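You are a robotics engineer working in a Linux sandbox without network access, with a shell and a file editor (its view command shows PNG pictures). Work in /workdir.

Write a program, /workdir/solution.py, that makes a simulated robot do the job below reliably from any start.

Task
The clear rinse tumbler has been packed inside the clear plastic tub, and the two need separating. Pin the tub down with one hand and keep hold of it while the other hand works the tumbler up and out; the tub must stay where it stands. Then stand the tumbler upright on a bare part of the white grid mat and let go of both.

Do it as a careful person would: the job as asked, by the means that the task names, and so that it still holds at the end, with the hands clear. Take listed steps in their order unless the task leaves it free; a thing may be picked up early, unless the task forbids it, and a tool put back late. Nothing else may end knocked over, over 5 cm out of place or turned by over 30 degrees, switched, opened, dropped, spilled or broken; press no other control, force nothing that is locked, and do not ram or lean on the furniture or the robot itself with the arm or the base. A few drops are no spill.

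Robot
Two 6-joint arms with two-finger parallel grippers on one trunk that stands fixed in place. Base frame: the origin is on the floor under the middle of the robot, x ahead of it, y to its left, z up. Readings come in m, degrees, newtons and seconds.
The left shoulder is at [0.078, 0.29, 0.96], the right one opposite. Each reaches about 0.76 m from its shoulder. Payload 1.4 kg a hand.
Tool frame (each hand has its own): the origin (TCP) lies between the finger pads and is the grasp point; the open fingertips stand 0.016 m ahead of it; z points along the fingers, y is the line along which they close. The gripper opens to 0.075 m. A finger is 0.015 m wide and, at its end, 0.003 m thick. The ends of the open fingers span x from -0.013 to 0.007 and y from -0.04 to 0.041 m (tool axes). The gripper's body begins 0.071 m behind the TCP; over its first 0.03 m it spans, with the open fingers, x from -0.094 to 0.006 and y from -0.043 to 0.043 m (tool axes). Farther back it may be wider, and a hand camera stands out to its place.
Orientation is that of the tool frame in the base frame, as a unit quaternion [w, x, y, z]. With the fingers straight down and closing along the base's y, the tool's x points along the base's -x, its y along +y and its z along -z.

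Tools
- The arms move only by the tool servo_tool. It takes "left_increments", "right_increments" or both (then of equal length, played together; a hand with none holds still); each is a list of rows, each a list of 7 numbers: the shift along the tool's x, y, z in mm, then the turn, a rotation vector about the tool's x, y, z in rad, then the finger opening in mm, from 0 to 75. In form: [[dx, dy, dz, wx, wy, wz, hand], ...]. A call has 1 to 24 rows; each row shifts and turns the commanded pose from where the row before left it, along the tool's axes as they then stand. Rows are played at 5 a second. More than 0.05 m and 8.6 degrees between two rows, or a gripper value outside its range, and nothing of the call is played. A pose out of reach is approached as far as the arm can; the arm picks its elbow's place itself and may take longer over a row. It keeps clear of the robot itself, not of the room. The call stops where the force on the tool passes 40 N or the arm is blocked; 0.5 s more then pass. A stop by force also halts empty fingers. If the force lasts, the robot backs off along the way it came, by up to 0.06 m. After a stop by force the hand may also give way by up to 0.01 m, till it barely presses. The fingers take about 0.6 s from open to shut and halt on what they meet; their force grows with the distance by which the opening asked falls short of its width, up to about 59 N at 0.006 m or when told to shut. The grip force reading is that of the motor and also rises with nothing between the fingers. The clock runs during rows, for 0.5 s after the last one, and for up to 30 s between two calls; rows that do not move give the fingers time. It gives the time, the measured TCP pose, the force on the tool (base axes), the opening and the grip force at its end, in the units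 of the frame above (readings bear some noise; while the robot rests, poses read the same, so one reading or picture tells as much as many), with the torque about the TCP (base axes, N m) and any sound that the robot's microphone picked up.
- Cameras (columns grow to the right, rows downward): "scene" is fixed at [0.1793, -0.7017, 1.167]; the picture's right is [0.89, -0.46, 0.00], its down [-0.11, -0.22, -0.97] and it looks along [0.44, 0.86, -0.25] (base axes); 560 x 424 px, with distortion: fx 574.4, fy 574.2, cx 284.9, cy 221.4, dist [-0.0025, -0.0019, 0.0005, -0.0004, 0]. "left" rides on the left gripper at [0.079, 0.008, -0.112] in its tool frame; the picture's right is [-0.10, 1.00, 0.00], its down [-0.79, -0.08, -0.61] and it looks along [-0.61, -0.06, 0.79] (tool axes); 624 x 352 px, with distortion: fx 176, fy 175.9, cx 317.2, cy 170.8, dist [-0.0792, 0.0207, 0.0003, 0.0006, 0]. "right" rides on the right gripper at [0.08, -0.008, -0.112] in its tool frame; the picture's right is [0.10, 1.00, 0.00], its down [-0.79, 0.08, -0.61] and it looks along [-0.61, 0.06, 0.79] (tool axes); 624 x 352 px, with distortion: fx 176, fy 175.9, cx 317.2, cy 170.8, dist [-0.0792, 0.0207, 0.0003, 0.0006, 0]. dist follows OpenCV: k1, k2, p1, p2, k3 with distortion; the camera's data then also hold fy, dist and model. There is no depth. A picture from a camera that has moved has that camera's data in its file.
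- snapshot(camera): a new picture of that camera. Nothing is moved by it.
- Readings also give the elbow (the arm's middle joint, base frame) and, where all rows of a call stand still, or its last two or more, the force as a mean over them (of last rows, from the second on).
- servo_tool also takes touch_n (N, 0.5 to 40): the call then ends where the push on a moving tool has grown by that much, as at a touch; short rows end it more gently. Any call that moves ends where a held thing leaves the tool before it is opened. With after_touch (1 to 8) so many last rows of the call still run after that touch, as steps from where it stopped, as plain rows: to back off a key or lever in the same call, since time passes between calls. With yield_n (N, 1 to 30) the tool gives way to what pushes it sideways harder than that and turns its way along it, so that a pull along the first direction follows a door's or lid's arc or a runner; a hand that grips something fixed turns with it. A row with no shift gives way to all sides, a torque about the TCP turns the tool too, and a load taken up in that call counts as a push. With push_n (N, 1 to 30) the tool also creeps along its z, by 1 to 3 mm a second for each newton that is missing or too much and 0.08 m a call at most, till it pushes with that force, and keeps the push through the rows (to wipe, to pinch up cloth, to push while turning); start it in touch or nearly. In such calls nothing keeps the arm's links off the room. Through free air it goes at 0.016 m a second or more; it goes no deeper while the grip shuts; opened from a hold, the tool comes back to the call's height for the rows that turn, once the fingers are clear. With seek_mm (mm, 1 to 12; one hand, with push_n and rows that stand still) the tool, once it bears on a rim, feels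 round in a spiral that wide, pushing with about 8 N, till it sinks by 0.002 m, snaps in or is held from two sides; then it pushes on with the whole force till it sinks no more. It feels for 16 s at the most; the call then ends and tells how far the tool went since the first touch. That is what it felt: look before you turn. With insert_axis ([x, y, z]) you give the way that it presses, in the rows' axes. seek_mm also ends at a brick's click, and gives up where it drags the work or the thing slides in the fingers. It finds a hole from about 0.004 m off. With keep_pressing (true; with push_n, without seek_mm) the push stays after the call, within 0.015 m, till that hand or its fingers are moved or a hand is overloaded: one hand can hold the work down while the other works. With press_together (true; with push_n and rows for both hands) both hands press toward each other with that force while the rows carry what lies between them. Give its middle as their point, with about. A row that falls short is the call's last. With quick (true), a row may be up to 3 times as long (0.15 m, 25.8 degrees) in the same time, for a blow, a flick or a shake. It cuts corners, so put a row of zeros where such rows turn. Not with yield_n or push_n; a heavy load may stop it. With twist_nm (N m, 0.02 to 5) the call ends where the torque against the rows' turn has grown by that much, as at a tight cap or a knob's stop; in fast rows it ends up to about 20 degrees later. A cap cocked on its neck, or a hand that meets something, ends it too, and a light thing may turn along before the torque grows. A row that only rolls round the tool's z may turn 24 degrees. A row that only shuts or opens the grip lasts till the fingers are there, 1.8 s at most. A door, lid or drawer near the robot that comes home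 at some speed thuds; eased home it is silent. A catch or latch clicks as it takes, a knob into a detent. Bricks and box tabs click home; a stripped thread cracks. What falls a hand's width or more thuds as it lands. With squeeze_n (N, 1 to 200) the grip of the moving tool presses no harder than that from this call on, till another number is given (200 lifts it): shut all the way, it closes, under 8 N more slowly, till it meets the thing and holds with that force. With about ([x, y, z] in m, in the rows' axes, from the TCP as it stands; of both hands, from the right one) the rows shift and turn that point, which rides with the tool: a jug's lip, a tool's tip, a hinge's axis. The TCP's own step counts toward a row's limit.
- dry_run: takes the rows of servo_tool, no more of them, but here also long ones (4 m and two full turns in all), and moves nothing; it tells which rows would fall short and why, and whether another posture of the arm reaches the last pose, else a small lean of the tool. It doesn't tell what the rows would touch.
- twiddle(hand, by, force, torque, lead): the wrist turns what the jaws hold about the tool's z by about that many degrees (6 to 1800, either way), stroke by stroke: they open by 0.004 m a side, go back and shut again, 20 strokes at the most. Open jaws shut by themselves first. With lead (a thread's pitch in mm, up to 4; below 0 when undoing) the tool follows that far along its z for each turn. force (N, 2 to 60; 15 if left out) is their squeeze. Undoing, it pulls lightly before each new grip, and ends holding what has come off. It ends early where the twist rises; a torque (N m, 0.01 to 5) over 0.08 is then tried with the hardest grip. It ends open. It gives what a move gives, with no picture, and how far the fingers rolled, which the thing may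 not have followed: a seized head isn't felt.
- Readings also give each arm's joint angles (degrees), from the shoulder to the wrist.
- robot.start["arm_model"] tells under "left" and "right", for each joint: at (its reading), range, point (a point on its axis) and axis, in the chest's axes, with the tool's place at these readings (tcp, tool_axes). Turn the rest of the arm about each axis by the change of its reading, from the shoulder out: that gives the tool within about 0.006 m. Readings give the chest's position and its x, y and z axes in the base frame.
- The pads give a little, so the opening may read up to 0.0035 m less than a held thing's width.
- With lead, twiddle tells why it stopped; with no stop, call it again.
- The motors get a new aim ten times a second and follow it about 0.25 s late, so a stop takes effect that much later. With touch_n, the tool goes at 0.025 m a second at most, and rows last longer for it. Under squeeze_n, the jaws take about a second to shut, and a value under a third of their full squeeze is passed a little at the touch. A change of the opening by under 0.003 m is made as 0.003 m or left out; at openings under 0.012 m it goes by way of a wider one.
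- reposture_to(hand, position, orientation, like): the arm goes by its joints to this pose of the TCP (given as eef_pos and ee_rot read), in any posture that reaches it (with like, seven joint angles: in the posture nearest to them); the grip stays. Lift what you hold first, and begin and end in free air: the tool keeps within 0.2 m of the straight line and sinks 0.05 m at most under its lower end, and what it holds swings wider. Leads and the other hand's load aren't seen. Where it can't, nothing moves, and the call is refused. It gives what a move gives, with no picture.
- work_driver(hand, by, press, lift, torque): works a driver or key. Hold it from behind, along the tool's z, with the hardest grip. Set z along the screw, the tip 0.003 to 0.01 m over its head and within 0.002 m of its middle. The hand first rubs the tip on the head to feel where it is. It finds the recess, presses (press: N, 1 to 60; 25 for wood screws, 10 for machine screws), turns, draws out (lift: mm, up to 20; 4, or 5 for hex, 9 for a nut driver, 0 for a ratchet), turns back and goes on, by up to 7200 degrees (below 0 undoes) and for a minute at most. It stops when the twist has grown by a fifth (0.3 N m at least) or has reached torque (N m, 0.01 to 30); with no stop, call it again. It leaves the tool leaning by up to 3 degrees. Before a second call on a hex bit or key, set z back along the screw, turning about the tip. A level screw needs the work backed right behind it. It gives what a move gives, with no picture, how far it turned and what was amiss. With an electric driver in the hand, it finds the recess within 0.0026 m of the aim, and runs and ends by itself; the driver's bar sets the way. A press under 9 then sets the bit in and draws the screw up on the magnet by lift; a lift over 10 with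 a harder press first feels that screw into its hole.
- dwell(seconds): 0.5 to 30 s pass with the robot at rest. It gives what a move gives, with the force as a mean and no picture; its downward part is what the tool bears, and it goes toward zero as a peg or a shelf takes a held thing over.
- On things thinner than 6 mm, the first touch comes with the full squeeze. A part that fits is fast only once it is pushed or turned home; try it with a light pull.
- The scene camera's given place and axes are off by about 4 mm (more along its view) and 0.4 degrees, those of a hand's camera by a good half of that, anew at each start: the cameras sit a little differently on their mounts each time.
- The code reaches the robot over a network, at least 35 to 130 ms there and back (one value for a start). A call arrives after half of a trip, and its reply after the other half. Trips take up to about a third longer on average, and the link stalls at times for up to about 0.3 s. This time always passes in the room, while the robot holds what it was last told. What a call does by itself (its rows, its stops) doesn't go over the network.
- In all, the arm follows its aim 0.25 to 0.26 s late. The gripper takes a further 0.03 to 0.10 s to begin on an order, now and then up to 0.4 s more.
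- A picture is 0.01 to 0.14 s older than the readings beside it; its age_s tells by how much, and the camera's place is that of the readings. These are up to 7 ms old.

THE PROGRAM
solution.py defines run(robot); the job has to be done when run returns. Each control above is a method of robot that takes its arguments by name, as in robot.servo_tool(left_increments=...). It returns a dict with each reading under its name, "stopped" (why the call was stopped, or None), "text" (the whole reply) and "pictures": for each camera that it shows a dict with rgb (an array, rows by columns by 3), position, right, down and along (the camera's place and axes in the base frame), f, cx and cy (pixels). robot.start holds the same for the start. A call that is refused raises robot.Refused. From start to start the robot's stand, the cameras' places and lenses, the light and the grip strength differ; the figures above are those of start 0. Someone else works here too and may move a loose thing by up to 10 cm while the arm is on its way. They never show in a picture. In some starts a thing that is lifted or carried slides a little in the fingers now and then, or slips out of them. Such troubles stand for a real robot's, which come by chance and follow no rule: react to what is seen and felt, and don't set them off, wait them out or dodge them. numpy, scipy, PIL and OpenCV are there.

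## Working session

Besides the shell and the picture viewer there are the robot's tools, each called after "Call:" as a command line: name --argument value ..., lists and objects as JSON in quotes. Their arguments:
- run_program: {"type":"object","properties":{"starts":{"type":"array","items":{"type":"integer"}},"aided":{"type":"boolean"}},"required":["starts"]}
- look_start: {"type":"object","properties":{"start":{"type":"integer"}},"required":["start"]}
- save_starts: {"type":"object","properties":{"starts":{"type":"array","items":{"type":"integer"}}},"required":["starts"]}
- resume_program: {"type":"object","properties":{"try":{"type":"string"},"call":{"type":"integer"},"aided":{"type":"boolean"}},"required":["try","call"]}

Start 0 reads:
time: 0.0
left_eef_pos: [0.2977, 0.1486, 1.0137]
left_ee_rot: [-0.004, 0.001, 1.0, 0.003]
left_force: [-0.1, -0.2, 0.2]
left_wrist_torque: [0.01, 0.0, -0.02]
left_grip_width: 0.0749
left_grasp_force: 0.1
left_joint angles: [28.3, 11.5, 0.0, 84.3, 84.8, 90.0, 28.2]
left_elbow: [0.1239, 0.266, 1.219]
right_eef_pos: [0.2967, -0.1513, 1.0136]
right_ee_rot: [0.001, -0.002, 1.0, 0.004]
right_force: [0.7, 0.4, -0.2]
right_wrist_torque: [0.01, 0.01, 0.02]
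right_grip_width: 0.0749
right_grasp_force: 0.1
right_joint angles: [27.7, 10.0, 0.0, 86.0, 83.6, 89.6, 27.5]
right_elbow: [0.1192, -0.269, 1.22]
chest position: [-0.0001, -0.0001, 0.9602]
chest axes: [[1.0, 0.0004, 0.0], [-0.0004, 1.0, 0.0], [0.0, 0.0, 1.0]]
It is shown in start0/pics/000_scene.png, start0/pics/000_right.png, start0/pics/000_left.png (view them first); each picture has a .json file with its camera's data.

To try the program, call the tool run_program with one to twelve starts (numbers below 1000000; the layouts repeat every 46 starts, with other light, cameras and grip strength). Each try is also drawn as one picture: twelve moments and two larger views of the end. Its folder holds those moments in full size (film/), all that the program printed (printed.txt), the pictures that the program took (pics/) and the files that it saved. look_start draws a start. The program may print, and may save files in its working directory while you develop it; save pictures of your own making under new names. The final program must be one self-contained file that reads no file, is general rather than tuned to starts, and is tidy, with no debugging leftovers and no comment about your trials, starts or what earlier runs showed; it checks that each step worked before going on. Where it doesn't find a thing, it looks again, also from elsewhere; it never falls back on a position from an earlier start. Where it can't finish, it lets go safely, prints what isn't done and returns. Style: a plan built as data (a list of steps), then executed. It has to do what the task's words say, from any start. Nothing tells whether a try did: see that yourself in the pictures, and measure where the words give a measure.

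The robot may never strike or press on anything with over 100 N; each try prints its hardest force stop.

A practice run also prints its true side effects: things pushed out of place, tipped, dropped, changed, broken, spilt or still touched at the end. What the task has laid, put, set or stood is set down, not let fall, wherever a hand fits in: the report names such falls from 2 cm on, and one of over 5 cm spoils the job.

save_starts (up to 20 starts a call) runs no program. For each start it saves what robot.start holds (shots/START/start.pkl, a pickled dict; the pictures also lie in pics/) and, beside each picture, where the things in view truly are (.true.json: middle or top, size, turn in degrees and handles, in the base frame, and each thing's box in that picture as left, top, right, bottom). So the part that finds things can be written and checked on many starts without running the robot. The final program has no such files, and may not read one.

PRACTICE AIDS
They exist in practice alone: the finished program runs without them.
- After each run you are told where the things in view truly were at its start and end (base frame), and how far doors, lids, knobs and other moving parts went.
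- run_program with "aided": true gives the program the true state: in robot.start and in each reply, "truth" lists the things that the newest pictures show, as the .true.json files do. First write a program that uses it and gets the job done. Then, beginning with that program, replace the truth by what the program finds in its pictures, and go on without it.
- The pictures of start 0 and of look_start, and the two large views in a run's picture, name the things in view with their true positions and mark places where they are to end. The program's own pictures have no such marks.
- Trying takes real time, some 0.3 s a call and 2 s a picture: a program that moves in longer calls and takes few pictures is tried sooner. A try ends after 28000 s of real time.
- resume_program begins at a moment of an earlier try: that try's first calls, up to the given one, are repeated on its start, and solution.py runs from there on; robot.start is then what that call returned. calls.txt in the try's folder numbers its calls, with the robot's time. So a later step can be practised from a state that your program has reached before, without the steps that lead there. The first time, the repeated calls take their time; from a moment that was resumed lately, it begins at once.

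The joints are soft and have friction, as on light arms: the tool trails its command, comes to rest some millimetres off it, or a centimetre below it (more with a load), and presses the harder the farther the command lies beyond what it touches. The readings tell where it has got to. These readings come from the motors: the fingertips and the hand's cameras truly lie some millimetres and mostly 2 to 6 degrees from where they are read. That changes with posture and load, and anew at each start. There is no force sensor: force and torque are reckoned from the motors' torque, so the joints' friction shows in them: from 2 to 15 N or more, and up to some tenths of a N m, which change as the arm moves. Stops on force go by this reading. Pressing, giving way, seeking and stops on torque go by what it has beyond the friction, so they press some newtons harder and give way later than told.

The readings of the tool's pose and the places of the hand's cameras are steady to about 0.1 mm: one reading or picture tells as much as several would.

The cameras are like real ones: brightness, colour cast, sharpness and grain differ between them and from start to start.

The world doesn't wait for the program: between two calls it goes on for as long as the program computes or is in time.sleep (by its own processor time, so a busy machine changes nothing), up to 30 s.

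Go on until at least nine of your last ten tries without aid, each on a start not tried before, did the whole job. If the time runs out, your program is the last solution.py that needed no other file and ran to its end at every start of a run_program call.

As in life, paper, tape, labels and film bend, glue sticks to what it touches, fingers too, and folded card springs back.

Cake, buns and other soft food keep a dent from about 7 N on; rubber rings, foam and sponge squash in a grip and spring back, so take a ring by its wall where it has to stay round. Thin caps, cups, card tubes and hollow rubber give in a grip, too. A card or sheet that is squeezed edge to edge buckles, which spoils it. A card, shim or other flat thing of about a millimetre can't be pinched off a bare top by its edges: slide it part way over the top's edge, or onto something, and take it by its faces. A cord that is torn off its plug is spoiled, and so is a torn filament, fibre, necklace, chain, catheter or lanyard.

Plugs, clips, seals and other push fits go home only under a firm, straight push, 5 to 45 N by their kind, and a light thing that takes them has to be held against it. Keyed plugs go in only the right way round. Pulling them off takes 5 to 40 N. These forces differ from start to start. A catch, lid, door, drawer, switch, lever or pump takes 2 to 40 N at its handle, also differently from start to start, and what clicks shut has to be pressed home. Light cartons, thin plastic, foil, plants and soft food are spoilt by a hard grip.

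```bash
cd /workdir; ls -laR . | head -50; cat start0/pics/*.json; nproc; free -g; python3 -V; pip list 2>/dev/null | head -80
```

```text
.:
total 16
drwxr-xr-x  4 agent agent 4096 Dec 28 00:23 .
drwxr-xr-x 22 root  root  4096 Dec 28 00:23 ..
drwxr-xr-x  2 agent agent 4096 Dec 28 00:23 pics
drwxr-xr-x  3 agent agent 4096 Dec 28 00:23 start0

./pics:
total 8
drwxr-xr-x 2 agent agent 4096 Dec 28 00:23 .
drwxr-xr-x 4 agent agent 4096 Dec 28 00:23 ..

./start0:
total 12
drwxr-xr-x 3 agent agent 4096 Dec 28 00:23 .
drwxr-xr-x 4 agent agent 4096 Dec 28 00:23 ..
drwxr-xr-x 2 agent agent 4096 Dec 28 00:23 pics

./start0/pics:
total 980
drwxr-xr-x 2 agent agent   4096 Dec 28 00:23 .
drwxr-xr-x 3 agent agent   4096 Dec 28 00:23 ..
-rw-r--r-- 1 agent agent    277 Jan  1  1970 000_left.json
-rw-r--r-- 1 agent agent 334324 Jan  1  1970 000_left.png
-rw-r--r-- 1 agent agent    273 Jan  1  1970 000_right.json
-rw-r--r-- 1 agent agent 333880 Jan  1  1970 000_right.png
-rw-r--r-- 1 agent agent    277 Jan  1  1970 000_scene.json
-rw-r--r-- 1 agent agent 310892 Jan  1  1970 000_scene.png
{"position": [0.2197, 0.1559, 1.1269], "right": [0.0987, 0.9951, 0.0042], "down": [0.7921, -0.0812, 0.6049], "along": [0.6023, -0.0564, -0.7963], "f": 176.0, "cx": 317.2, "cy": 170.8, "fy": 175.9, "dist": [-0.0792, 0.0207, 0.0003, 0.0006, 0], "model": "radial", "age_s": 0.093}{"position": [0.2177, -0.16, 1.1252], "right": [-0.1015, 0.9948, 0.0077], "down": [0.785, 0.0753, 0.615], "along": [0.6112, 0.0685, -0.7885], "f": 176.0, "cx": 317.2, "cy": 170.8, "fy": 175.9, "dist": [-0.0792, 0.0207, 0.0003, 0.0006, 0], "model": "radial", "age_s": 0.074}{"position": [0.1793, -0.7017, 1.167], "right": [0.8889, -0.4582, 0.0], "down": [-0.1138, -0.2208, -0.9687], "along": [0.4438, 0.861, -0.2484], "f": 574.4, "cx": 284.9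, "cy": 221.4, "fy": 574.2, "dist": [-0.0025, -0.0019, 0.0005, -0.0004, 0], "model": "radial", "age_s": 0.072}2
               total        used        free      shared  buff/cache   available
Mem:               3           0           3           0           0           3
Swap:              0           0           0
Python 3.13.15
```

View /workdir/start0/pics/000_scene.png

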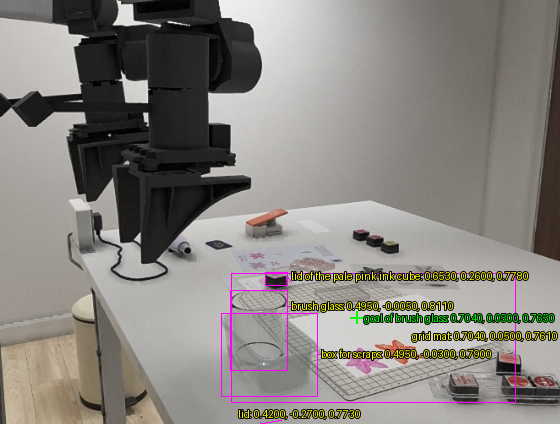

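View /workdir/start0/pics/000_left.png

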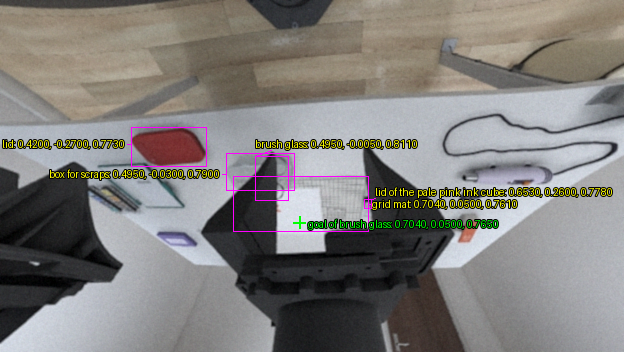

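View /workdir/start0/pics/000_right.png

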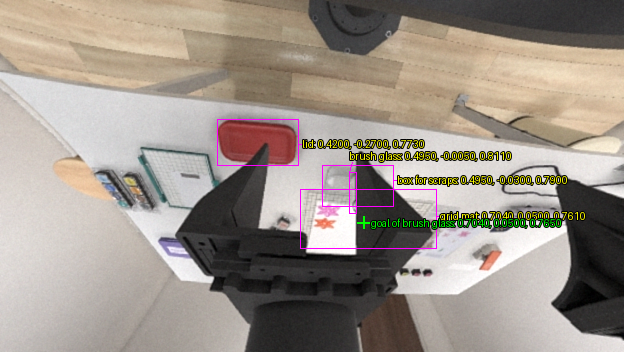

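Call:
save_starts --starts '[0,1,2,3,4,5,6,7,8,9,10,11,12,13,14,15,16,17,18,19]'

```text
shots/0: start.pkl, pics/000_scene.true.json, pics/000_right.true.json, pics/000_left.true.json
shots/1: start.pkl, pics/000_scene.true.json, pics/000_right.true.json, pics/000_left.true.json
shots/2: start.pkl, pics/000_scene.true.json, pics/000_right.true.json, pics/000_left.true.json
shots/3: start.pkl, pics/000_scene.true.json, pics/000_right.true.json, pics/000_left.true.json
shots/4: start.pkl, pics/000_scene.true.json, pics/000_right.true.json, pics/000_left.true.json
shots/5: start.pkl, pics/000_scene.true.json, pics/000_right.true.json, pics/000_left.true.json
shots/6: start.pkl, pics/000_scene.true.json, pics/000_right.true.json, pics/000_left.true.json
shots/7: start.pkl, pics/000_scene.true.json, pics/000_right.true.json, pics/000_left.true.json
shots/8: start.pkl, pics/000_scene.true.json, pics/000_right.true.json, pics/000_left.true.json
shots/9: start.pkl, pics/000_scene.true.json, pics/000_right.true.json, pics/000_left.true.json
shots/10: start.pkl, pics/000_scene.true.json, pics/000_right.true.json, pics/000_left.true.json
shots/11: start.pkl, pics/000_scene.true.json, pics/000_right.true.json, pics/000_left.true.json
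shots/12: start.pkl, pics/000_scene.true.json, pics/000_right.true.json, pics/000_left.true.json
shots/13: start.pkl, pics/000_scene.true.json, pics/000_right.true.json, pics/000_left.true.json
shots/14: start.pkl, pics/000_scene.true.json, pics/000_right.true.json, pics/000_left.true.json
shots/15: start.pkl, pics/000_scene.true.json, pics/000_right.true.json, pics/000_left.true.json
shots/16: start.pkl, pics/000_scene.true.json, pics/000_right.true.json, pics/000_left.true.json
shots/17: start.pkl, pics/000_scene.true.json, pics/000_right.true.json, pics/000_left.true.json
shots/18: start.pkl, pics/000_scene.true.json, pics/000_right.true.json, pics/000_left.true.json
shots/19: start.pkl, pics/000_scene.true.json, pics/000_right.true.json, pics/000_left.true.json
```

Call:
save_starts --starts '[20,21,22,23,24,25,26,27,28,29,30,31,32,33,34,35,36,37,38,39]'

```text
shots/20: start.pkl, pics/000_scene.true.json, pics/000_right.true.json, pics/000_left.true.json
shots/21: start.pkl, pics/000_scene.true.json, pics/000_right.true.json, pics/000_left.true.json
shots/22: start.pkl, pics/000_scene.true.json, pics/000_right.true.json, pics/000_left.true.json
shots/23: start.pkl, pics/000_scene.true.json, pics/000_right.true.json, pics/000_left.true.json
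shots/24: start.pkl, pics/000_scene.true.json, pics/000_right.true.json, pics/000_left.true.json
shots/25: start.pkl, pics/000_scene.true.json, pics/000_right.true.json, pics/000_left.true.json
shots/26: start.pkl, pics/000_scene.true.json, pics/000_right.true.json, pics/000_left.true.json
shots/27: start.pkl, pics/000_scene.true.json, pics/000_right.true.json, pics/000_left.true.json
shots/28: start.pkl, pics/000_scene.true.json, pics/000_right.true.json, pics/000_left.true.json
shots/29: start.pkl, pics/000_scene.true.json, pics/000_right.true.json, pics/000_left.true.json
shots/30: start.pkl, pics/000_scene.true.json, pics/000_right.true.json, pics/000_left.true.json
shots/31: start.pkl, pics/000_scene.true.json, pics/000_right.true.json, pics/000_left.true.json
shots/32: start.pkl, pics/000_scene.true.json, pics/000_right.true.json, pics/000_left.true.json
shots/33: start.pkl, pics/000_scene.true.json, pics/000_right.true.json, pics/000_left.true.json
shots/34: start.pkl, pics/000_scene.true.json, pics/000_right.true.json, pics/000_left.true.json
shots/35: start.pkl, pics/000_scene.true.json, pics/000_right.true.json, pics/000_left.true.json
shots/36: start.pkl, pics/000_scene.true.json, pics/000_right.true.json, pics/000_left.true.json
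shots/37: start.pkl, pics/000_scene.true.json, pics/000_right.true.json, pics/000_left.true.json
shots/38: start.pkl, pics/000_scene.true.json, pics/000_right.true.json, pics/000_left.true.json
shots/39: start.pkl, pics/000_scene.true.json, pics/000_right.true.json, pics/000_left.true.json
```

```bash
cd /workdir; ls -R shots/0; for c in scene left right; do cat shots/0/pics/000_$c.true.json; echo; done; python3 -c "
import pickle
d=pickle.load(open('shots/0/start.pkl','rb'))
for k,v in d.items():
    if k=='pictures':
        for c,p in v.items(): print(c,{a:(b.shape if a=='rgb' else b) for a,b in p.items()})
    else: print(k,repr(v))
"; python3 -c "
import numpy,scipy,cv2,PIL;print(numpy.__version__,scipy.__version__,cv2.__version__,PIL.__version__)"; python3 -c "import torch" ; python3 -c "import sklearn"; python3 -c "import matplotlib"; which gcc g++ cc
```

```text
shots/0:
pics
start.pkl

shots/0/pics:
000_left.json
000_left.png
000_left.true.json
000_right.json
000_right.png
000_right.true.json
000_scene.json
000_scene.png
000_scene.true.json
{"time_s": 0.0, "things": [{"name": "box for scraps", "centre": [0.495, -0.03, 0.79], "size": [0.162, 0.09, 0.061], "yaw": 90.0, "tilt": 0, "foot_top_z": [0.76, 0.821], "box": [221, 313, 317, 396]}, {"name": "brush glass", "centre": [0.495, -0.005, 0.811], "size": [0.08, 0.078, 0.092], "yaw": 90.0, "tilt": 0, "foot_top_z": [0.765, 0.857], "box": [230, 290, 287, 370]}, {"name": "grid mat", "centre": [0.704, 0.05, 0.761], "size": [0.402, 0.303, 0.002], "yaw": 90.0, "tilt": 0, "foot_top_z": [0.76, 0.762], "box": [231, 273, 515, 402]}, {"name": "lid", "centre": [0.42, -0.27, 0.773], "size": [0.17, 0.098, 0.017], "yaw": 90.0, "tilt": 3, "foot_top_z": [0.76, 0.787], "box": [238, 427, 325, 445]}, {"name": "lid of the pale pink ink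 cube", "centre": [0.653, 0.26, 0.778], "size": [0.032, 0.032, 0.012], "yaw": 102.0, "tilt": 1, "foot_top_z": [0.772, 0.785], "box": [265, 272, 287, 285]}]}
{"time_s": 0.0, "things": [{"name": "box for scraps", "centre": [0.495, -0.03, 0.79], "size": [0.162, 0.09, 0.061], "yaw": 90.0, "tilt": 0, "foot_top_z": [0.76, 0.821], "box": [226, 153, 294, 190]}, {"name": "brush glass", "centre": [0.495, -0.005, 0.811], "size": [0.08, 0.078, 0.092], "yaw": 90.0, "tilt": 0, "foot_top_z": [0.765, 0.857], "box": [255, 156, 288, 200]}, {"name": "grid mat", "centre": [0.704, 0.05, 0.761], "size": [0.402, 0.303, 0.002], "yaw": 90.0, "tilt": 0, "foot_top_z": [0.76, 0.762], "box": [233, 176, 368, 231]}, {"name": "lid", "centre": [0.42, -0.27, 0.773], "size": [0.17, 0.098, 0.017], "yaw": 90.0, "tilt": 3, "foot_top_z": [0.76, 0.787], "box": [131, 127, 206, 166]}, {"name": "lid of the pale pink ink cube", "centre": [0.653, 0.26, 0.778], "size": [0.032, 0.032, 0.012], "yaw": 102.0, "tilt": 1, "foot_top_z": [0.772, 0.785], "box": [364, 199, 371, 208]}]}
{"time_s": 0.0, "things": [{"name": "box for scraps", "centre": [0.495, -0.03, 0.79], "size": [0.162, 0.09, 0.061], "yaw": 90.0, "tilt": 0, "foot_top_z": [0.76, 0.821], "box": [322, 165, 393, 206]}, {"name": "brush glass", "centre": [0.495, -0.005, 0.811], "size": [0.08, 0.078, 0.092], "yaw": 90.0, "tilt": 0, "foot_top_z": [0.765, 0.857], "box": [349, 172, 356, 213]}, {"name": "grid mat", "centre": [0.704, 0.05, 0.761], "size": [0.402, 0.303, 0.002], "yaw": 90.0, "tilt": 0, "foot_top_z": [0.76, 0.762], "box": [300, 189, 436, 248]}, {"name": "lid", "centre": [0.42, -0.27, 0.773], "size": [0.17, 0.098, 0.017], "yaw": 90.0, "tilt": 3, "foot_top_z": [0.76, 0.787], "box": [217, 119, 298, 165]}, {"name": "lid of the pale pink ink cube", "centre": [0.653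, 0.26, 0.778], "size": [0.032, 0.032, 0.012], "yaw": 102.0, "tilt": 1, "foot_top_z": [0.772, 0.785]}]}
stopped None
text 'time: 0.0\nleft_eef_pos: [0.2977, 0.1486, 1.0137]\nleft_ee_rot: [-0.004, 0.001, 1.0, 0.003]\nleft_force: [-0.1, -0.2, 0.2]\nleft_wrist_torque: [0.01, 0.0, -0.02]\nleft_grip_width: 0.0749\nleft_grasp_force: 0.1\nleft_joint angles: [28.3, 11.5, 0.0, 84.3, 84.8, 90.0, 28.2]\nleft_elbow: [0.1239, 0.266, 1.219]\nright_eef_pos: [0.2967, -0.1513, 1.0136]\nright_ee_rot: [0.001, -0.002, 1.0, 0.004]\nright_force: [0.7, 0.4, -0.2]\nright_wrist_torque: [0.01, 0.01, 0.02]\nright_grip_width: 0.0749\nright_grasp_force: 0.1\nright_joint angles: [27.7, 10.0, 0.0, 86.0, 83.6, 89.6, 27.5]\nright_elbow: [0.1192, -0.269, 1.22]\nchest position: [-0.0001, -0.0001, 0.9602]\nchest axes: [[1.0, 0.0004, 0.0], [-0.0004, 1.0, 0.0], [0.0, 0.0, 1.0]]'
time 0.0
left_eef_pos [0.2977, 0.1486, 1.0137]
left_ee_rot [-0.004, 0.001, 1.0, 0.003]
left_force [-0.1, -0.2, 0.2]
left_wrist_torque [0.01, 0.0, -0.02]
left_grip_width 0.0749
left_grasp_force 0.1
left_joint angles [28.3, 11.5, 0.0, 84.3, 84.8, 90.0, 28.2]
left_elbow [0.1239, 0.266, 1.219]
right_eef_pos [0.2967, -0.1513, 1.0136]
right_ee_rot [0.001, -0.002, 1.0, 0.004]
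right_force [0.7, 0.4, -0.2]
right_wrist_torque [0.01, 0.01, 0.02]
right_grip_width 0.0749
right_grasp_force 0.1
right_joint angles [27.7, 10.0, 0.0, 86.0, 83.6, 89.6, 27.5]
right_elbow [0.1192, -0.269, 1.22]
chest position [-0.0001, -0.0001, 0.9602]
chest axes [[1.0, 0.0004, 0.0], [-0.0004, 1.0, 0.0], [0.0, 0.0, 1.0]]
scene {'position': array([ 0.1793, -0.7017,  1.167 ]), 'right': array([ 0.8889, -0.4582,  0.    ]), 'down': array([-0.1138, -0.2208, -0.9687]), 'along': array([ 0.4438,  0.861 , -0.2484]), 'f': 574.4, 'cx': 284.9, 'cy': 221.4, 'fy': 574.2, 'dist': array([-0.0025, -0.0019,  0.0005, -0.0004,  0.    ]), 'model': 'radial', 'age_s': 0.072, 'rgb': (424, 560, 3)}
right {'position': array([ 0.2177, -0.16  ,  1.1252]), 'right': array([-0.1015,  0.9948,  0.0077]), 'down': array([0.785 , 0.0753, 0.615 ]), 'along': array([ 0.6112,  0.0685, -0.7885]), 'f': 176.0, 'cx': 317.2, 'cy': 170.8, 'fy': 175.9, 'dist': array([-0.0792,  0.0207,  0.0003,  0.0006,  0.    ]), 'model': 'radial', 'age_s': 0.074, 'rgb': (352, 624, 3)}
left {'position': array([0.2197, 0.1559, 1.1269]), 'right': array([0.0987, 0.9951, 0.0042]), 'down': array([ 0.7921, -0.0812,  0.6049]), 'along': array([ 0.6023, -0.0564, -0.7963]), 'f': 176.0, 'cx': 317.2, 'cy': 170.8, 'fy': 175.9, 'dist': array([-0.0792,  0.0207,  0.0003,  0.0006,  0.    ]), 'model': 'radial', 'age_s': 0.093, 'rgb': (352, 624, 3)}
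arm_model {'left': {'at': [28.31, 11.47, 0.0, 84.32, 84.8, 90.0, 28.21], 'range': [[-148.0, 173.0], [-88.0, 118.0], [0.0, 0.0], [2.0, 175.0], [-88.0, 88.0], [2.0, 178.0], [-118.0, 118.0]], 'point': [[0.06, 0.3, -0.0409], [0.0776, 0.2905, 0.0], [0.0776, 0.2905, 0.0], [0.1238, 0.2656, 0.2587], [0.3438, 0.1471, 0.2937], [0.3779, 0.1288, 0.2193], [0.3428, 0.1477, 0.1844]], 'axis': [[0.0, 0.0, -1.0], [0.4742, 0.8804, 0.0], [0.0, 0.0, 0.0], [0.4742, 0.8804, 0.0], [0.4742, 0.8804, 0.0], [0.8804, -0.4742, -0.0103], [0.0091, -0.0049, 0.9999]], 'slides': [False, False, False, False, False, False, False], 'tcp': [0.2976, 0.1484, 0.0538], 'tool_axes': [[-1.0, 0.0016, 0.0091], [0.0017, 1.0, 0.0049], [-0.0091, 0.0049, -0.9999]]}, 'right': {'at': [27.73, 10.04, 0.0, 85.99, 83.64, 89.64, 27.54], 'range': [[-148.0, 173.0], [-88.0, 118.0], [0.0, 0.0], [2.0, 175.0], [-88.0, 88.0], [2.0, 178.0], [-118.0, 118.0]], 'point': [[0.06, -0.3, -0.0409], [0.0777, -0.2907, 0.0], [0.0777, -0.2907, 0.0], [0.1184, -0.2693, 0.26], [0.3397, -0.1529, 0.2939], [0.375, -0.1344, 0.2201], [0.3401, -0.1525, 0.1846]], 'axis': [[0.0, 0.0, 1.0], [-0.4653, 0.8851, 0.0], [0.0, 0.0, 0.0], [-0.4653, 0.8851, 0.0], [-0.4653, 0.8851, 0.0], [-0.8851, -0.4653, -0.0058], [0.0022, 0.0082, -1.0]], 'slides': [False, False, False, False, False, False, False], 'tcp': [0.2964, -0.1516, 0.0535], 'tool_axes': [[-1.0, -0.0034, -0.0022], [-0.0034, 1.0, 0.0082], [0.0022, 0.0082, -1.0]]}}
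2.3.5 1.16.1 4.12.0 12.3.0Traceback (most recent call last):
  File "<string>", line 1, in <module>
    import torch
ModuleNotFoundError: No module named 'torch'
Traceback (most recent call last):
  File "<string>", line 1, in <module>
    import sklearn
ModuleNotFoundError: No module named 'sklearn'
Traceback (most recent call last):
  File "<string>", line 1, in <module>
    import matplotlib
ModuleNotFoundError: No module named 'matplotlib'
which: no gcc in (/usr/local/sbin:/usr/local/bin:/usr/sbin:/usr/bin:/sbin:/bin)
which: no g++ in (/usr/local/sbin:/usr/local/bin:/usr/sbin:/usr/bin:/sbin:/bin)
which: no cc in (/usr/local/sbin:/usr/local/bin:/usr/sbin:/usr/bin:/sbin:/bin)
```

Call:
save_starts --starts '[40,41,42,43,44,45]'

```text
shots/40: start.pkl, pics/000_scene.true.json, pics/000_right.true.json, pics/000_left.true.json
shots/41: start.pkl, pics/000_scene.true.json, pics/000_right.true.json, pics/000_left.true.json
shots/42: start.pkl, pics/000_scene.true.json, pics/000_right.true.json, pics/000_left.true.json
shots/43: start.pkl, pics/000_scene.true.json, pics/000_right.true.json, pics/000_left.true.json
shots/44: start.pkl, pics/000_scene.true.json, pics/000_right.true.json, pics/000_left.true.json
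shots/45: start.pkl, pics/000_scene.true.json, pics/000_right.true.json, pics/000_left.true.json
```

```bash
cd /workdir; python3 -c "
import json,pickle
for s in range(46):
    t={}
    for c in ['scene','left','right']:
        for x in json.load(open(f'shots/{s}/pics/000_{c}.true.json'))['things']: t[x['name']]=x
    d=pickle.load(open(f'shots/{s}/start.pkl','rb'))
    o=''
    for n in ['box for scraps','brush glass','grid mat']:
        x=t.get(n)
        o+=' | '+ (f\"{x['centre']} {x['size']} {x['yaw']:.0f} {x['tilt']}\" if x else 'none')
    print(s,o, [n for n in t if n not in ['box for scraps','brush glass','grid mat','lid','lid of the pale pink ink cube']])
"

```

```text
0  | [0.495, -0.03, 0.79] [0.162, 0.09, 0.061] 90 0 | [0.495, -0.005, 0.811] [0.08, 0.078, 0.092] 90 0 | [0.704, 0.05, 0.761] [0.402, 0.303, 0.002] 90 0 []
1  | [0.395, -0.03, 0.79] [0.162, 0.09, 0.061] 90 0 | [0.395, -0.005, 0.811] [0.08, 0.078, 0.092] 90 0 | [0.604, 0.05, 0.761] [0.402, 0.303, 0.002] 90 0 ['pale pink ink cube', 'lid of the blush ink cube', 'blush ink cube', 'sealed pack of lily dies', 'lid of the clear case of red inks', 'clear case of red inks', 'bar magnet', 'oblong acrylic block', 'lid of the vermilion ink cube', 'solid lily stamp', 'sheet of card with two stamped lilies']
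2  | [0.445, 0.02, 0.79] [0.162, 0.09, 0.061] 90 0 | [0.445, 0.045, 0.811] [0.08, 0.078, 0.092] 90 0 | [0.654, 0.1, 0.761] [0.402, 0.303, 0.002] 90 0 ['pale pink ink cube', 'sealed pack of lily dies']
3  | [0.445, -0.08, 0.79] [0.162, 0.09, 0.061] 90 0 | [0.445, -0.055, 0.811] [0.08, 0.078, 0.092] 90 0 | [0.654, -0.001, 0.761] [0.402, 0.303, 0.002] 90 0 ['lid of the blush ink cube', 'pale pink ink cube', 'blush ink cube']
4  | [0.445, -0.03, 0.79] [0.162, 0.09, 0.061] 90 0 | [0.445, -0.005, 0.811] [0.08, 0.078, 0.092] 90 0 | [0.654, 0.05, 0.761] [0.402, 0.303, 0.002] 90 0 ['pale pink ink cube', 'lid of the blush ink cube', 'blush ink cube', 'sealed pack of lily dies', 'bar magnet']
5  | [0.495, -0.03, 0.79] [0.162, 0.09, 0.061] 90 0 | [0.495, -0.005, 0.811] [0.08, 0.078, 0.092] 90 0 | [0.704, 0.05, 0.761] [0.402, 0.303, 0.002] 90 0 ['pale pink ink cube']
6  | [0.395, -0.03, 0.79] [0.162, 0.09, 0.061] 90 0 | [0.395, -0.005, 0.811] [0.08, 0.078, 0.092] 90 0 | [0.604, 0.049, 0.761] [0.402, 0.303, 0.002] 90 0 ['pale pink ink cube', 'sealed pack of lily dies', 'oblong acrylic block', 'lid of the blush ink cube', 'blush ink cube', 'solid lily stamp', 'sheet of card with two stamped lilies']
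7  | [0.445, 0.02, 0.79] [0.162, 0.09, 0.061] 90 0 | [0.445, 0.045, 0.811] [0.08, 0.078, 0.092] 90 0 | [0.654, 0.099, 0.761] [0.402, 0.303, 0.002] 90 0 ['pale pink ink cube']
8  | [0.445, -0.08, 0.79] [0.162, 0.09, 0.061] 90 0 | [0.445, -0.055, 0.811] [0.08, 0.078, 0.092] 90 0 | [0.654, -0.001, 0.761] [0.402, 0.303, 0.002] 90 0 ['pale pink ink cube', 'lid of the blush ink cube', 'blush ink cube']
9  | [0.445, -0.03, 0.79] [0.162, 0.09, 0.061] 90 0 | [0.445, -0.005, 0.811] [0.08, 0.078, 0.092] 90 0 | [0.654, 0.05, 0.761] [0.402, 0.303, 0.002] 90 0 ['pale pink ink cube', 'sealed pack of lily dies']
10  | [0.495, -0.03, 0.79] [0.162, 0.09, 0.061] 90 0 | [0.495, -0.005, 0.811] [0.08, 0.078, 0.092] 90 0 | [0.704, 0.05, 0.761] [0.402, 0.303, 0.002] 90 0 []
11  | [0.395, -0.03, 0.79] [0.162, 0.09, 0.061] 90 0 | [0.395, -0.005, 0.811] [0.08, 0.078, 0.092] 90 0 | [0.604, 0.05, 0.761] [0.402, 0.303, 0.002] 90 0 ['pale pink ink cube', 'lid of the blush ink cube', 'blush ink cube', 'sealed pack of lily dies', 'lid of the clear case of red inks', 'oblong acrylic block', 'clear case of red inks', 'bar magnet', 'solid lily stamp', 'lid of the vermilion ink cube', 'sheet of card with two stamped lilies']
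12  | [0.445, 0.02, 0.79] [0.162, 0.09, 0.061] 90 0 | [0.445, 0.045, 0.811] [0.08, 0.078, 0.092] 90 0 | [0.654, 0.1, 0.761] [0.402, 0.303, 0.002] 90 0 ['pale pink ink cube']
13  | [0.445, -0.08, 0.79] [0.162, 0.09, 0.061] 90 0 | [0.445, -0.055, 0.811] [0.08, 0.078, 0.092] 90 0 | [0.654, -0.001, 0.761] [0.402, 0.303, 0.002] 90 0 ['lid of the blush ink cube', 'pale pink ink cube', 'blush ink cube']
14  | [0.445, -0.03, 0.79] [0.162, 0.09, 0.061] 90 0 | [0.445, -0.005, 0.811] [0.08, 0.078, 0.092] 90 0 | [0.654, 0.05, 0.761] [0.402, 0.303, 0.002] 90 0 ['pale pink ink cube', 'lid of the blush ink cube', 'blush ink cube', 'sealed pack of lily dies', 'bar magnet']
15  | [0.495, -0.03, 0.79] [0.162, 0.09, 0.061] 90 0 | [0.495, -0.005, 0.811] [0.08, 0.078, 0.092] 90 0 | [0.704, 0.05, 0.761] [0.402, 0.303, 0.002] 90 0 []
16  | [0.395, -0.03, 0.79] [0.162, 0.09, 0.061] 90 0 | [0.395, -0.005, 0.811] [0.08, 0.078, 0.092] 90 0 | [0.604, 0.049, 0.761] [0.402, 0.303, 0.002] 90 0 ['pale pink ink cube', 'lid of the blush ink cube', 'sealed pack of lily dies', 'blush ink cube']
17  | [0.445, 0.02, 0.79] [0.162, 0.09, 0.061] 90 0 | [0.445, 0.045, 0.811] [0.08, 0.078, 0.092] 90 0 | [0.654, 0.099, 0.761] [0.402, 0.303, 0.002] 90 0 ['pale pink ink cube']
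18  | [0.445, -0.08, 0.79] [0.162, 0.09, 0.061] 90 0 | [0.445, -0.055, 0.811] [0.08, 0.078, 0.092] 90 0 | [0.654, -0.001, 0.761] [0.402, 0.303, 0.002] 90 0 ['pale pink ink cube', 'lid of the blush ink cube', 'blush ink cube']
19  | [0.445, -0.03, 0.79] [0.162, 0.09, 0.061] 90 0 | [0.445, -0.005, 0.811] [0.08, 0.078, 0.092] 90 0 | [0.654, 0.05, 0.761] [0.402, 0.303, 0.002] 90 0 ['lid of the blush ink cube', 'blush ink cube', 'bar magnet']
20  | [0.495, -0.03, 0.79] [0.162, 0.09, 0.061] 90 0 | [0.495, -0.005, 0.811] [0.08, 0.078, 0.092] 90 0 | [0.704, 0.049, 0.761] [0.402, 0.303, 0.002] 90 0 []
21  | [0.395, -0.03, 0.79] [0.162, 0.09, 0.061] 90 0 | [0.395, -0.005, 0.811] [0.08, 0.078, 0.092] 90 0 | [0.604, 0.049, 0.761] [0.402, 0.303, 0.002] 90 0 ['pale pink ink cube', 'sealed pack of lily dies', 'oblong acrylic block', 'lid of the blush ink cube', 'blush ink cube', 'solid lily stamp', 'sheet of card with two stamped lilies']
22  | [0.445, 0.02, 0.79] [0.162, 0.09, 0.061] 90 0 | [0.445, 0.045, 0.811] [0.08, 0.078, 0.092] 90 0 | [0.654, 0.1, 0.761] [0.402, 0.303, 0.002] 90 0 ['pale pink ink cube', 'sealed pack of lily dies']
23  | [0.445, -0.08, 0.79] [0.162, 0.09, 0.061] 90 0 | [0.445, -0.055, 0.811] [0.08, 0.078, 0.092] 90 0 | [0.654, -0.001, 0.761] [0.402, 0.303, 0.002] 90 0 ['pale pink ink cube', 'lid of the blush ink cube', 'blush ink cube']
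24  | [0.445, -0.03, 0.79] [0.162, 0.09, 0.061] 90 0 | [0.445, -0.005, 0.811] [0.08, 0.078, 0.092] 90 0 | [0.654, 0.05, 0.761] [0.402, 0.303, 0.002] 90 0 ['pale pink ink cube', 'lid of the blush ink cube', 'blush ink cube', 'sealed pack of lily dies']
25  | [0.395, -0.03, 0.79] [0.162, 0.09, 0.061] 90 0 | [0.395, -0.005, 0.811] [0.08, 0.078, 0.092] 90 0 | [0.604, 0.05, 0.761] [0.402, 0.303, 0.002] 90 0 ['pale pink ink cube', 'lid of the blush ink cube', 'blush ink cube', 'sealed pack of lily dies', 'lid of the clear case of red inks', 'clear case of red inks', 'bar magnet', 'oblong acrylic block', 'solid lily stamp', 'lid of the vermilion ink cube', 'sheet of card with two stamped lilies']
26  | [0.445, 0.02, 0.79] [0.162, 0.09, 0.061] 90 0 | [0.445, 0.045, 0.811] [0.08, 0.078, 0.092] 90 0 | [0.654, 0.099, 0.761] [0.402, 0.303, 0.002] 90 0 ['pale pink ink cube']
27  | [0.445, -0.08, 0.79] [0.162, 0.09, 0.061] 90 0 | [0.445, -0.055, 0.811] [0.08, 0.078, 0.092] 90 0 | [0.654, -0.001, 0.761] [0.402, 0.303, 0.002] 90 0 ['pale pink ink cube', 'sealed pack of lily dies', 'lid of the blush ink cube', 'blush ink cube', 'solid lily stamp']
28  | [0.445, -0.03, 0.79] [0.162, 0.09, 0.061] 90 0 | [0.445, -0.005, 0.811] [0.08, 0.078, 0.092] 90 0 | [0.654, 0.05, 0.761] [0.402, 0.303, 0.002] 90 0 []
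29  | [0.445, 0.02, 0.79] [0.162, 0.09, 0.061] 90 0 | [0.445, 0.045, 0.811] [0.08, 0.078, 0.092] 90 0 | [0.654, 0.1, 0.761] [0.402, 0.303, 0.002] 90 0 ['pale pink ink cube']
30  | [0.445, -0.08, 0.79] [0.162, 0.09, 0.061] 90 0 | [0.445, -0.055, 0.811] [0.08, 0.078, 0.092] 90 0 | [0.654, -0.001, 0.761] [0.402, 0.303, 0.002] 90 0 ['pale pink ink cube', 'lid of the blush ink cube', 'blush ink cube']
31  | [0.445, -0.03, 0.79] [0.162, 0.09, 0.061] 90 0 | [0.445, -0.005, 0.811] [0.08, 0.078, 0.092] 90 0 | [0.654, 0.05, 0.761] [0.402, 0.303, 0.002] 90 0 ['pale pink ink cube', 'sealed pack of lily dies']
32  | [0.445, -0.08, 0.79] [0.162, 0.09, 0.061] 90 0 | [0.445, -0.055, 0.811] [0.08, 0.078, 0.092] 90 0 | [0.654, -0.001, 0.761] [0.402, 0.303, 0.002] 90 0 ['lid of the blush ink cube', 'blush ink cube', 'pale pink ink cube']
33  | [0.445, -0.03, 0.79] [0.162, 0.09, 0.061] 90 0 | [0.445, -0.005, 0.811] [0.08, 0.078, 0.092] 90 0 | [0.654, 0.049, 0.761] [0.402, 0.303, 0.002] 90 0 ['pale pink ink cube', 'sealed pack of lily dies']
34  | [0.445, -0.08, 0.79] [0.162, 0.09, 0.061] 90 0 | [0.445, -0.055, 0.811] [0.08, 0.078, 0.092] 90 0 | [0.654, -0.001, 0.761] [0.402, 0.303, 0.002] 90 0 ['lid of the blush ink cube', 'blush ink cube', 'pale pink ink cube']
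35  | [0.445, -0.03, 0.79] [0.162, 0.09, 0.061] 90 0 | [0.445, -0.005, 0.811] [0.08, 0.078, 0.092] 90 0 | [0.654, 0.05, 0.761] [0.402, 0.303, 0.002] 90 0 ['pale pink ink cube', 'lid of the blush ink cube', 'blush ink cube', 'sealed pack of lily dies', 'bar magnet']
36  | [0.445, -0.03, 0.79] [0.162, 0.09, 0.061] 90 0 | [0.445, -0.005, 0.811] [0.08, 0.078, 0.092] 90 0 | [0.654, 0.05, 0.761] [0.402, 0.303, 0.002] 90 0 ['lid of the blush ink cube', 'blush ink cube', 'bar magnet']
37  | [0.445, -0.03, 0.79] [0.162, 0.09, 0.061] 90 0 | [0.445, -0.005, 0.811] [0.08, 0.078, 0.092] 90 0 | [0.654, 0.05, 0.761] [0.402, 0.303, 0.002] 90 0 ['pale pink ink cube']
38  | [0.445, -0.03, 0.79] [0.162, 0.09, 0.061] 90 0 | [0.445, -0.005, 0.811] [0.08, 0.078, 0.092] 90 0 | [0.654, 0.049, 0.761] [0.402, 0.303, 0.002] 90 0 []
39  | [0.445, -0.03, 0.79] [0.162, 0.09, 0.061] 90 0 | [0.445, -0.005, 0.811] [0.08, 0.078, 0.092] 90 0 | [0.654, 0.049, 0.761] [0.402, 0.303, 0.002] 90 0 ['pale pink ink cube', 'sealed pack of lily dies']
40  | [0.445, -0.03, 0.79] [0.162, 0.09, 0.061] 90 0 | [0.445, -0.005, 0.811] [0.08, 0.078, 0.092] 90 0 | [0.654, 0.05, 0.761] [0.402, 0.303, 0.002] 90 0 ['pale pink ink cube']
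41  | [0.445, -0.03, 0.79] [0.162, 0.09, 0.061] 90 0 | [0.445, -0.005, 0.811] [0.08, 0.078, 0.092] 90 0 | [0.654, 0.05, 0.761] [0.402, 0.303, 0.002] 90 0 ['lid of the blush ink cube', 'blush ink cube', 'bar magnet']
42  | [0.445, -0.03, 0.79] [0.162, 0.09, 0.061] 90 0 | [0.445, -0.005, 0.811] [0.08, 0.078, 0.092] 90 0 | [0.654, 0.049, 0.761] [0.402, 0.303, 0.002] 90 0 ['pale pink ink cube', 'lid of the blush ink cube', 'blush ink cube', 'sealed pack of lily dies']
43  | [0.445, -0.03, 0.79] [0.162, 0.09, 0.061] 90 0 | [0.445, -0.005, 0.811] [0.08, 0.078, 0.092] 90 0 | [0.654, 0.05, 0.761] [0.402, 0.303, 0.002] 90 0 ['lid of the blush ink cube', 'blush ink cube', 'bar magnet', 'pale pink ink cube']
44  | [0.445, -0.03, 0.79] [0.162, 0.09, 0.061] 90 0 | [0.445, -0.005, 0.811] [0.08, 0.078, 0.092] 90 0 | [0.654, 0.05, 0.761] [0.402, 0.303, 0.002] 90 0 ['pale pink ink cube', 'lid of the blush ink cube', 'blush ink cube', 'sealed pack of lily dies', 'bar magnet']
45  | [0.445, -0.03, 0.79] [0.162, 0.09, 0.061] 90 0 | [0.445, -0.005, 0.811] [0.08, 0.078, 0.092] 90 0 | [0.654, 0.05, 0.761] [0.402, 0.303, 0.002] 90 0 ['pale pink ink cube', 'lid of the blush ink cube', 'blush ink cube', 'sealed pack of lily dies', 'bar magnet']
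```

```bash
cd /workdir; mkdir -p dev view; cat > dev/mont.py <<'E'
import sys,pickle,numpy as np,cv2
def montage(ims,cols,labels=None):
    h=max(i.shape[0] for i in ims);w=max(i.shape[1] for i in ims)
    rows=(len(ims)+cols-1)//cols
    M=np.zeros((rows*h,cols*w,3),np.uint8)
    for k,i in enumerate(ims):
        if i.ndim==2: i=np.dstack([i]*3)
        i=np.ascontiguousarray(i)
        if labels is not None:
            i=i.copy();cv2.putText(i,str(labels[k]),(4,16),0,0.55,(255,255,0),2)
        M[(k//cols)*h:(k//cols)*h+i.shape[0],(k%cols)*w:(k%cols)*w+i.shape[1]]=i
    return M
def save(name,im):
    cv2.imwrite('/workdir/view/'+name+'.png',im[...,::-1] if im.ndim==3 else im)
E
python3 -c "
import sys;sys.path.insert(0,'dev')
from mont import *
S=[1,2,3,4,5,6,7,8,9,10,11,12]
save('m',montage([pickle.load(open(f'shots/{s}/start.pkl','rb'))['pictures']['scene']['rgb'] for s in S],3,S))
for s in range(46):
    d=pickle.load(open(f'shots/{s}/start.pkl','rb'));p=d['pictures']['scene']
    print(s,p['position'],p['along'],p['f'],p['rgb'].shape,d['pictures']['left']['f'],d['pictures']['left']['rgb'].shape,d['left_eef_pos'],d['chest position'])
"
```

```text
0 [ 0.1793 -0.7017  1.167 ] [ 0.4438  0.861  -0.2484] 574.4 (424, 560, 3) 176.0 (352, 624, 3) [0.2977, 0.1486, 1.0137] [-0.0001, -0.0001, 0.9602]
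1 [0.6062 0.8257 1.301 ] [-0.1735 -0.8828 -0.4366] 586.7 (424, 560, 3) 176.0 (352, 624, 3) [0.2909, 0.1641, 1.0131] [0.0, -0.0, 0.9601]
2 [ 0.1613 -0.6713  1.1424] [ 0.4102  0.8852 -0.2195] 566.4 (424, 560, 3) 176.0 (352, 624, 3) [0.2975, 0.1555, 1.0134] [-0.0001, -0.0, 0.96]
3 [1.2828 0.2005 1.2611] [-0.8626 -0.306  -0.4028] 570.5 (424, 560, 3) 176.0 (352, 624, 3) [0.2662, 0.0649, 1.0137] [0.0001, -0.0001, 0.9601]
4 [ 1.6632 -0.231   1.1584] [-0.9506  0.2212 -0.2179] 589.8 (424, 560, 3) 176.0 (352, 624, 3) [0.2987, 0.1438, 1.0139] [0.0001, 0.0, 0.96]
5 [ 1.2037 -0.4725  1.171 ] [-0.7813  0.5083 -0.3622] 472.7 (424, 560, 3) 176.0 (352, 624, 3) [0.2936, 0.1589, 1.0134] [0.0001, -0.0, 0.9601]
6 [ 0.1838 -0.7192  1.2454] [ 0.3125  0.8831 -0.3501] 556.3 (424, 560, 3) 176.0 (352, 624, 3) [0.3062, 0.1326, 1.0139] [0.0001, -0.0, 0.9599]
7 [0.0991 0.8305 1.1761] [ 0.3557 -0.8869 -0.2947] 589.8 (424, 560, 3) 176.0 (352, 624, 3) [0.3034, 0.1392, 1.0134] [0.0, -0.0001, 0.9598]
8 [ 0.0507 -0.6749  1.2519] [ 0.5218  0.763  -0.3815] 589.8 (424, 560, 3) 176.0 (352, 624, 3) [0.2552, 0.1002, 1.0137] [0.0001, 0.0001, 0.9599]
9 [ 0.2777 -0.7151  1.2862] [ 0.2559  0.8771 -0.4066] 554.2 (424, 560, 3) 176.0 (352, 624, 3) [0.3058, 0.1303, 1.0138] [-0.0, -0.0001, 0.9599]
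10 [0.0212 0.6934 1.1769] [ 0.5147 -0.8067 -0.2904] 589.8 (424, 560, 3) 176.0 (352, 624, 3) [0.2595, 0.0872, 1.014] [0.0, 0.0001, 0.96]
11 [1.2984 0.1115 1.1049] [-0.9613 -0.1337 -0.2408] 564.4 (424, 560, 3) 176.0 (352, 624, 3) [0.2937, 0.1619, 1.0134] [0.0001, 0.0002, 0.9599]
12 [ 1.1443 -0.4311  1.1775] [-0.7686  0.5218 -0.3702] 471.6 (424, 560, 3) 176.0 (352, 624, 3) [0.2996, 0.1446, 1.0134] [0.0001, -0.0001, 0.96]
13 [0.3364 0.795  1.2475] [ 0.114  -0.9182 -0.3795] 589.8 (424, 560, 3) 176.0 (352, 624, 3) [0.2609, 0.0828, 1.0131] [0.0, 0.0001, 0.9602]
14 [ 1.2023 -0.3703  1.2327] [-0.8016  0.4096 -0.4354] 464.4 (424, 560, 3) 176.0 (352, 624, 3) [0.3, 0.1439, 1.0137] [0.0, -0.0, 0.9598]
15 [-0.0125 -0.9776  1.2726] [ 0.4777  0.8368 -0.2676] 589.8 (424, 560, 3) 176.0 (352, 624, 3) [0.2533, 0.1002, 1.0133] [0.0, 0.0001, 0.9599]
16 [ 1.5781 -0.1895  1.3349] [-0.9075  0.1921 -0.3736] 589.8 (424, 560, 3) 176.0 (352, 624, 3) [0.2506, 0.1054, 1.0134] [0.0002, -0.0002, 0.9599]
17 [ 0.3929 -0.7307  1.1567] [ 0.1295  0.9561 -0.2628] 536.8 (424, 560, 3) 176.0 (352, 624, 3) [0.3049, 0.137, 1.0133] [0.0001, 0.0, 0.96]
18 [ 1.5211 -0.4796  1.4049] [-0.8263  0.3511 -0.4404] 589.8 (424, 560, 3) 176.0 (352, 624, 3) [0.2522, 0.1066, 1.0132] [-0.0, 0.0001, 0.96]
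19 [ 1.2118 -0.3025  1.2958] [-0.7935  0.3361 -0.5073] 459.7 (424, 560, 3) 176.0 (352, 624, 3) [0.2534, 0.0997, 1.0136] [-0.0, 0.0002, 0.96]
20 [ 1.242  -0.4045  1.2032] [-0.7998  0.447  -0.4006] 468.1 (424, 560, 3) 176.0 (352, 624, 3) [0.2597, 0.085, 1.014] [0.0001, -0.0, 0.96]
21 [ 1.2028 -0.1924  1.3039] [-0.8212  0.2543 -0.5107] 465.4 (424, 560, 3) 176.0 (352, 624, 3) [0.2966, 0.1544, 1.0131] [-0.0001, 0.0001, 0.96]
22 [ 0.2968 -0.7153  1.1528] [ 0.2453  0.9379 -0.2453] 541.4 (424, 560, 3) 176.0 (352, 624, 3) [0.2934, 0.1583, 1.0139] [-0.0, 0.0001, 0.96]
23 [ 1.5736 -0.2776  1.4501] [-0.8541  0.2221 -0.4703] 589.8 (424, 560, 3) 176.0 (352, 624, 3) [0.2583, 0.0914, 1.014] [-0.0001, 0.0, 0.96]
24 [ 1.2989 -0.09    1.2534] [-0.885   0.1429 -0.4431] 483.6 (424, 560, 3) 176.0 (352, 624, 3) [0.299, 0.1458, 1.0137] [0.0, -0.0001, 0.96]
25 [ 1.247  -0.0122  1.2833] [-0.8828  0.0386 -0.4682] 493.9 (424, 560, 3) 176.0 (352, 624, 3) [0.2903, 0.1626, 1.0138] [-0.0001, 0.0001, 0.96]
26 [1.3032 0.1807 1.2636] [-0.8925 -0.1524 -0.4245] 532.5 (424, 560, 3) 176.0 (352, 624, 3) [0.2958, 0.1517, 1.0134] [-0.0002, 0.0002, 0.9601]
27 [ 0.1208 -0.7049  1.2793] [ 0.4376  0.7995 -0.4115] 583.9 (424, 560, 3) 176.0 (352, 624, 3) [0.3076, 0.1329, 1.0135] [-0.0001, 0.0, 0.96]
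28 [ 1.2926 -0.1269  1.2506] [-0.875   0.1934 -0.4438] 478.1 (424, 560, 3) 176.0 (352, 624, 3) [0.2571, 0.0942, 1.0135] [-0.0001, -0.0001, 0.96]
29 [ 0.7844 -0.657   1.259 ] [-0.3504  0.8249 -0.4436] 518.6 (424, 560, 3) 176.0 (352, 624, 3) [0.2783, 0.1836, 1.013] [0.0001, 0.0, 0.9601]
30 [ 1.2169 -0.3699  1.2654] [-0.8039  0.3613 -0.4725] 462.1 (424, 560, 3) 176.0 (352, 624, 3) [0.2628, 0.0759, 1.0139] [-0.0001, -0.0, 0.9601]
31 [ 1.587  -0.2258  1.4181] [-0.8685  0.2171 -0.4456] 589.8 (424, 560, 3) 176.0 (352, 624, 3) [0.2982, 0.15, 1.0136] [0.0001, 0.0001, 0.96]
32 [ 0.4061 -0.7944  1.2814] [ 0.1067  0.9019 -0.4185] 556.5 (424, 560, 3) 176.0 (352, 624, 3) [0.2667, 0.0626, 1.0137] [-0.0, 0.0001, 0.96]
33 [ 0.0638 -0.6673  1.1589] [ 0.5226  0.8182 -0.2399] 589.8 (424, 560, 3) 176.0 (352, 624, 3) [0.2991, 0.147, 1.0136] [0.0001, -0.0001, 0.96]
34 [ 1.2964 -0.1768  1.2405] [-0.8812  0.1925 -0.4317] 479.9 (424, 560, 3) 176.0 (352, 624, 3) [0.2593, 0.0847, 1.0137] [-0.0001, -0.0001, 0.96]
35 [ 1.6024 -0.2906  1.3329] [-0.8921  0.2528 -0.3746] 589.8 (424, 560, 3) 176.0 (352, 624, 3) [0.2941, 0.1614, 1.0131] [0.0001, 0.0, 0.96]
36 [ 1.211  -0.3384  1.246 ] [-0.8083  0.3772 -0.4521] 463.4 (424, 560, 3) 176.0 (352, 624, 3) [0.2569, 0.0894, 1.0137] [0.0002, -0.0, 0.9599]
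37 [ 0.8232 -0.7119  1.2037] [-0.3857  0.8421 -0.3769] 516.8 (424, 560, 3) 176.0 (352, 624, 3) [0.2573, 0.0898, 1.014] [0.0, -0.0, 0.96]
38 [0.4336 0.8649 1.2305] [ 0.028  -0.9325 -0.36  ] 589.8 (424, 560, 3) 176.0 (352, 624, 3) [0.2582, 0.0923, 1.0129] [0.0, -0.0, 0.96]
39 [ 0.3077 -0.7318  1.2693] [ 0.221   0.894  -0.3898] 550.4 (424, 560, 3) 176.0 (352, 624, 3) [0.29, 0.1594, 1.0136] [-0.0001, 0.0001, 0.96]
40 [ 1.6026 -0.1993  1.3982] [-0.8812  0.1995 -0.4285] 589.8 (424, 560, 3) 176.0 (352, 624, 3) [0.259, 0.0876, 1.0138] [0.0002, 0.0002, 0.9599]
41 [ 1.2005 -0.3624  1.2486] [-0.796   0.4    -0.4543] 462.3 (424, 560, 3) 176.0 (352, 624, 3) [0.2541, 0.1017, 1.0132] [-0.0002, 0.0001, 0.9601]
42 [ 0.3693 -0.7735  1.1821] [ 0.1572  0.9439 -0.2905] 542.7 (424, 560, 3) 176.0 (352, 624, 3) [0.3034, 0.1407, 1.0133] [-0.0001, -0.0, 0.9599]
43 [ 0.4848 -1.1133  1.3022] [ 0.0129  0.9405 -0.3395] 589.8 (424, 560, 3) 176.0 (352, 624, 3) [0.2545, 0.0989, 1.0137] [-0.0001, 0.0, 0.9603]
44 [ 1.5807 -0.2192  1.438 ] [-0.8661  0.1957 -0.4599] 589.8 (424, 560, 3) 176.0 (352, 624, 3) [0.2979, 0.1488, 1.0137] [0.0, -0.0, 0.96]
45 [ 1.5429 -0.3863  1.3982] [-0.8412  0.3223 -0.4343] 589.8 (424, 560, 3) 176.0 (352, 624, 3) [0.3035, 0.1366, 1.0141] [0.0002, -0.0, 0.96]
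```

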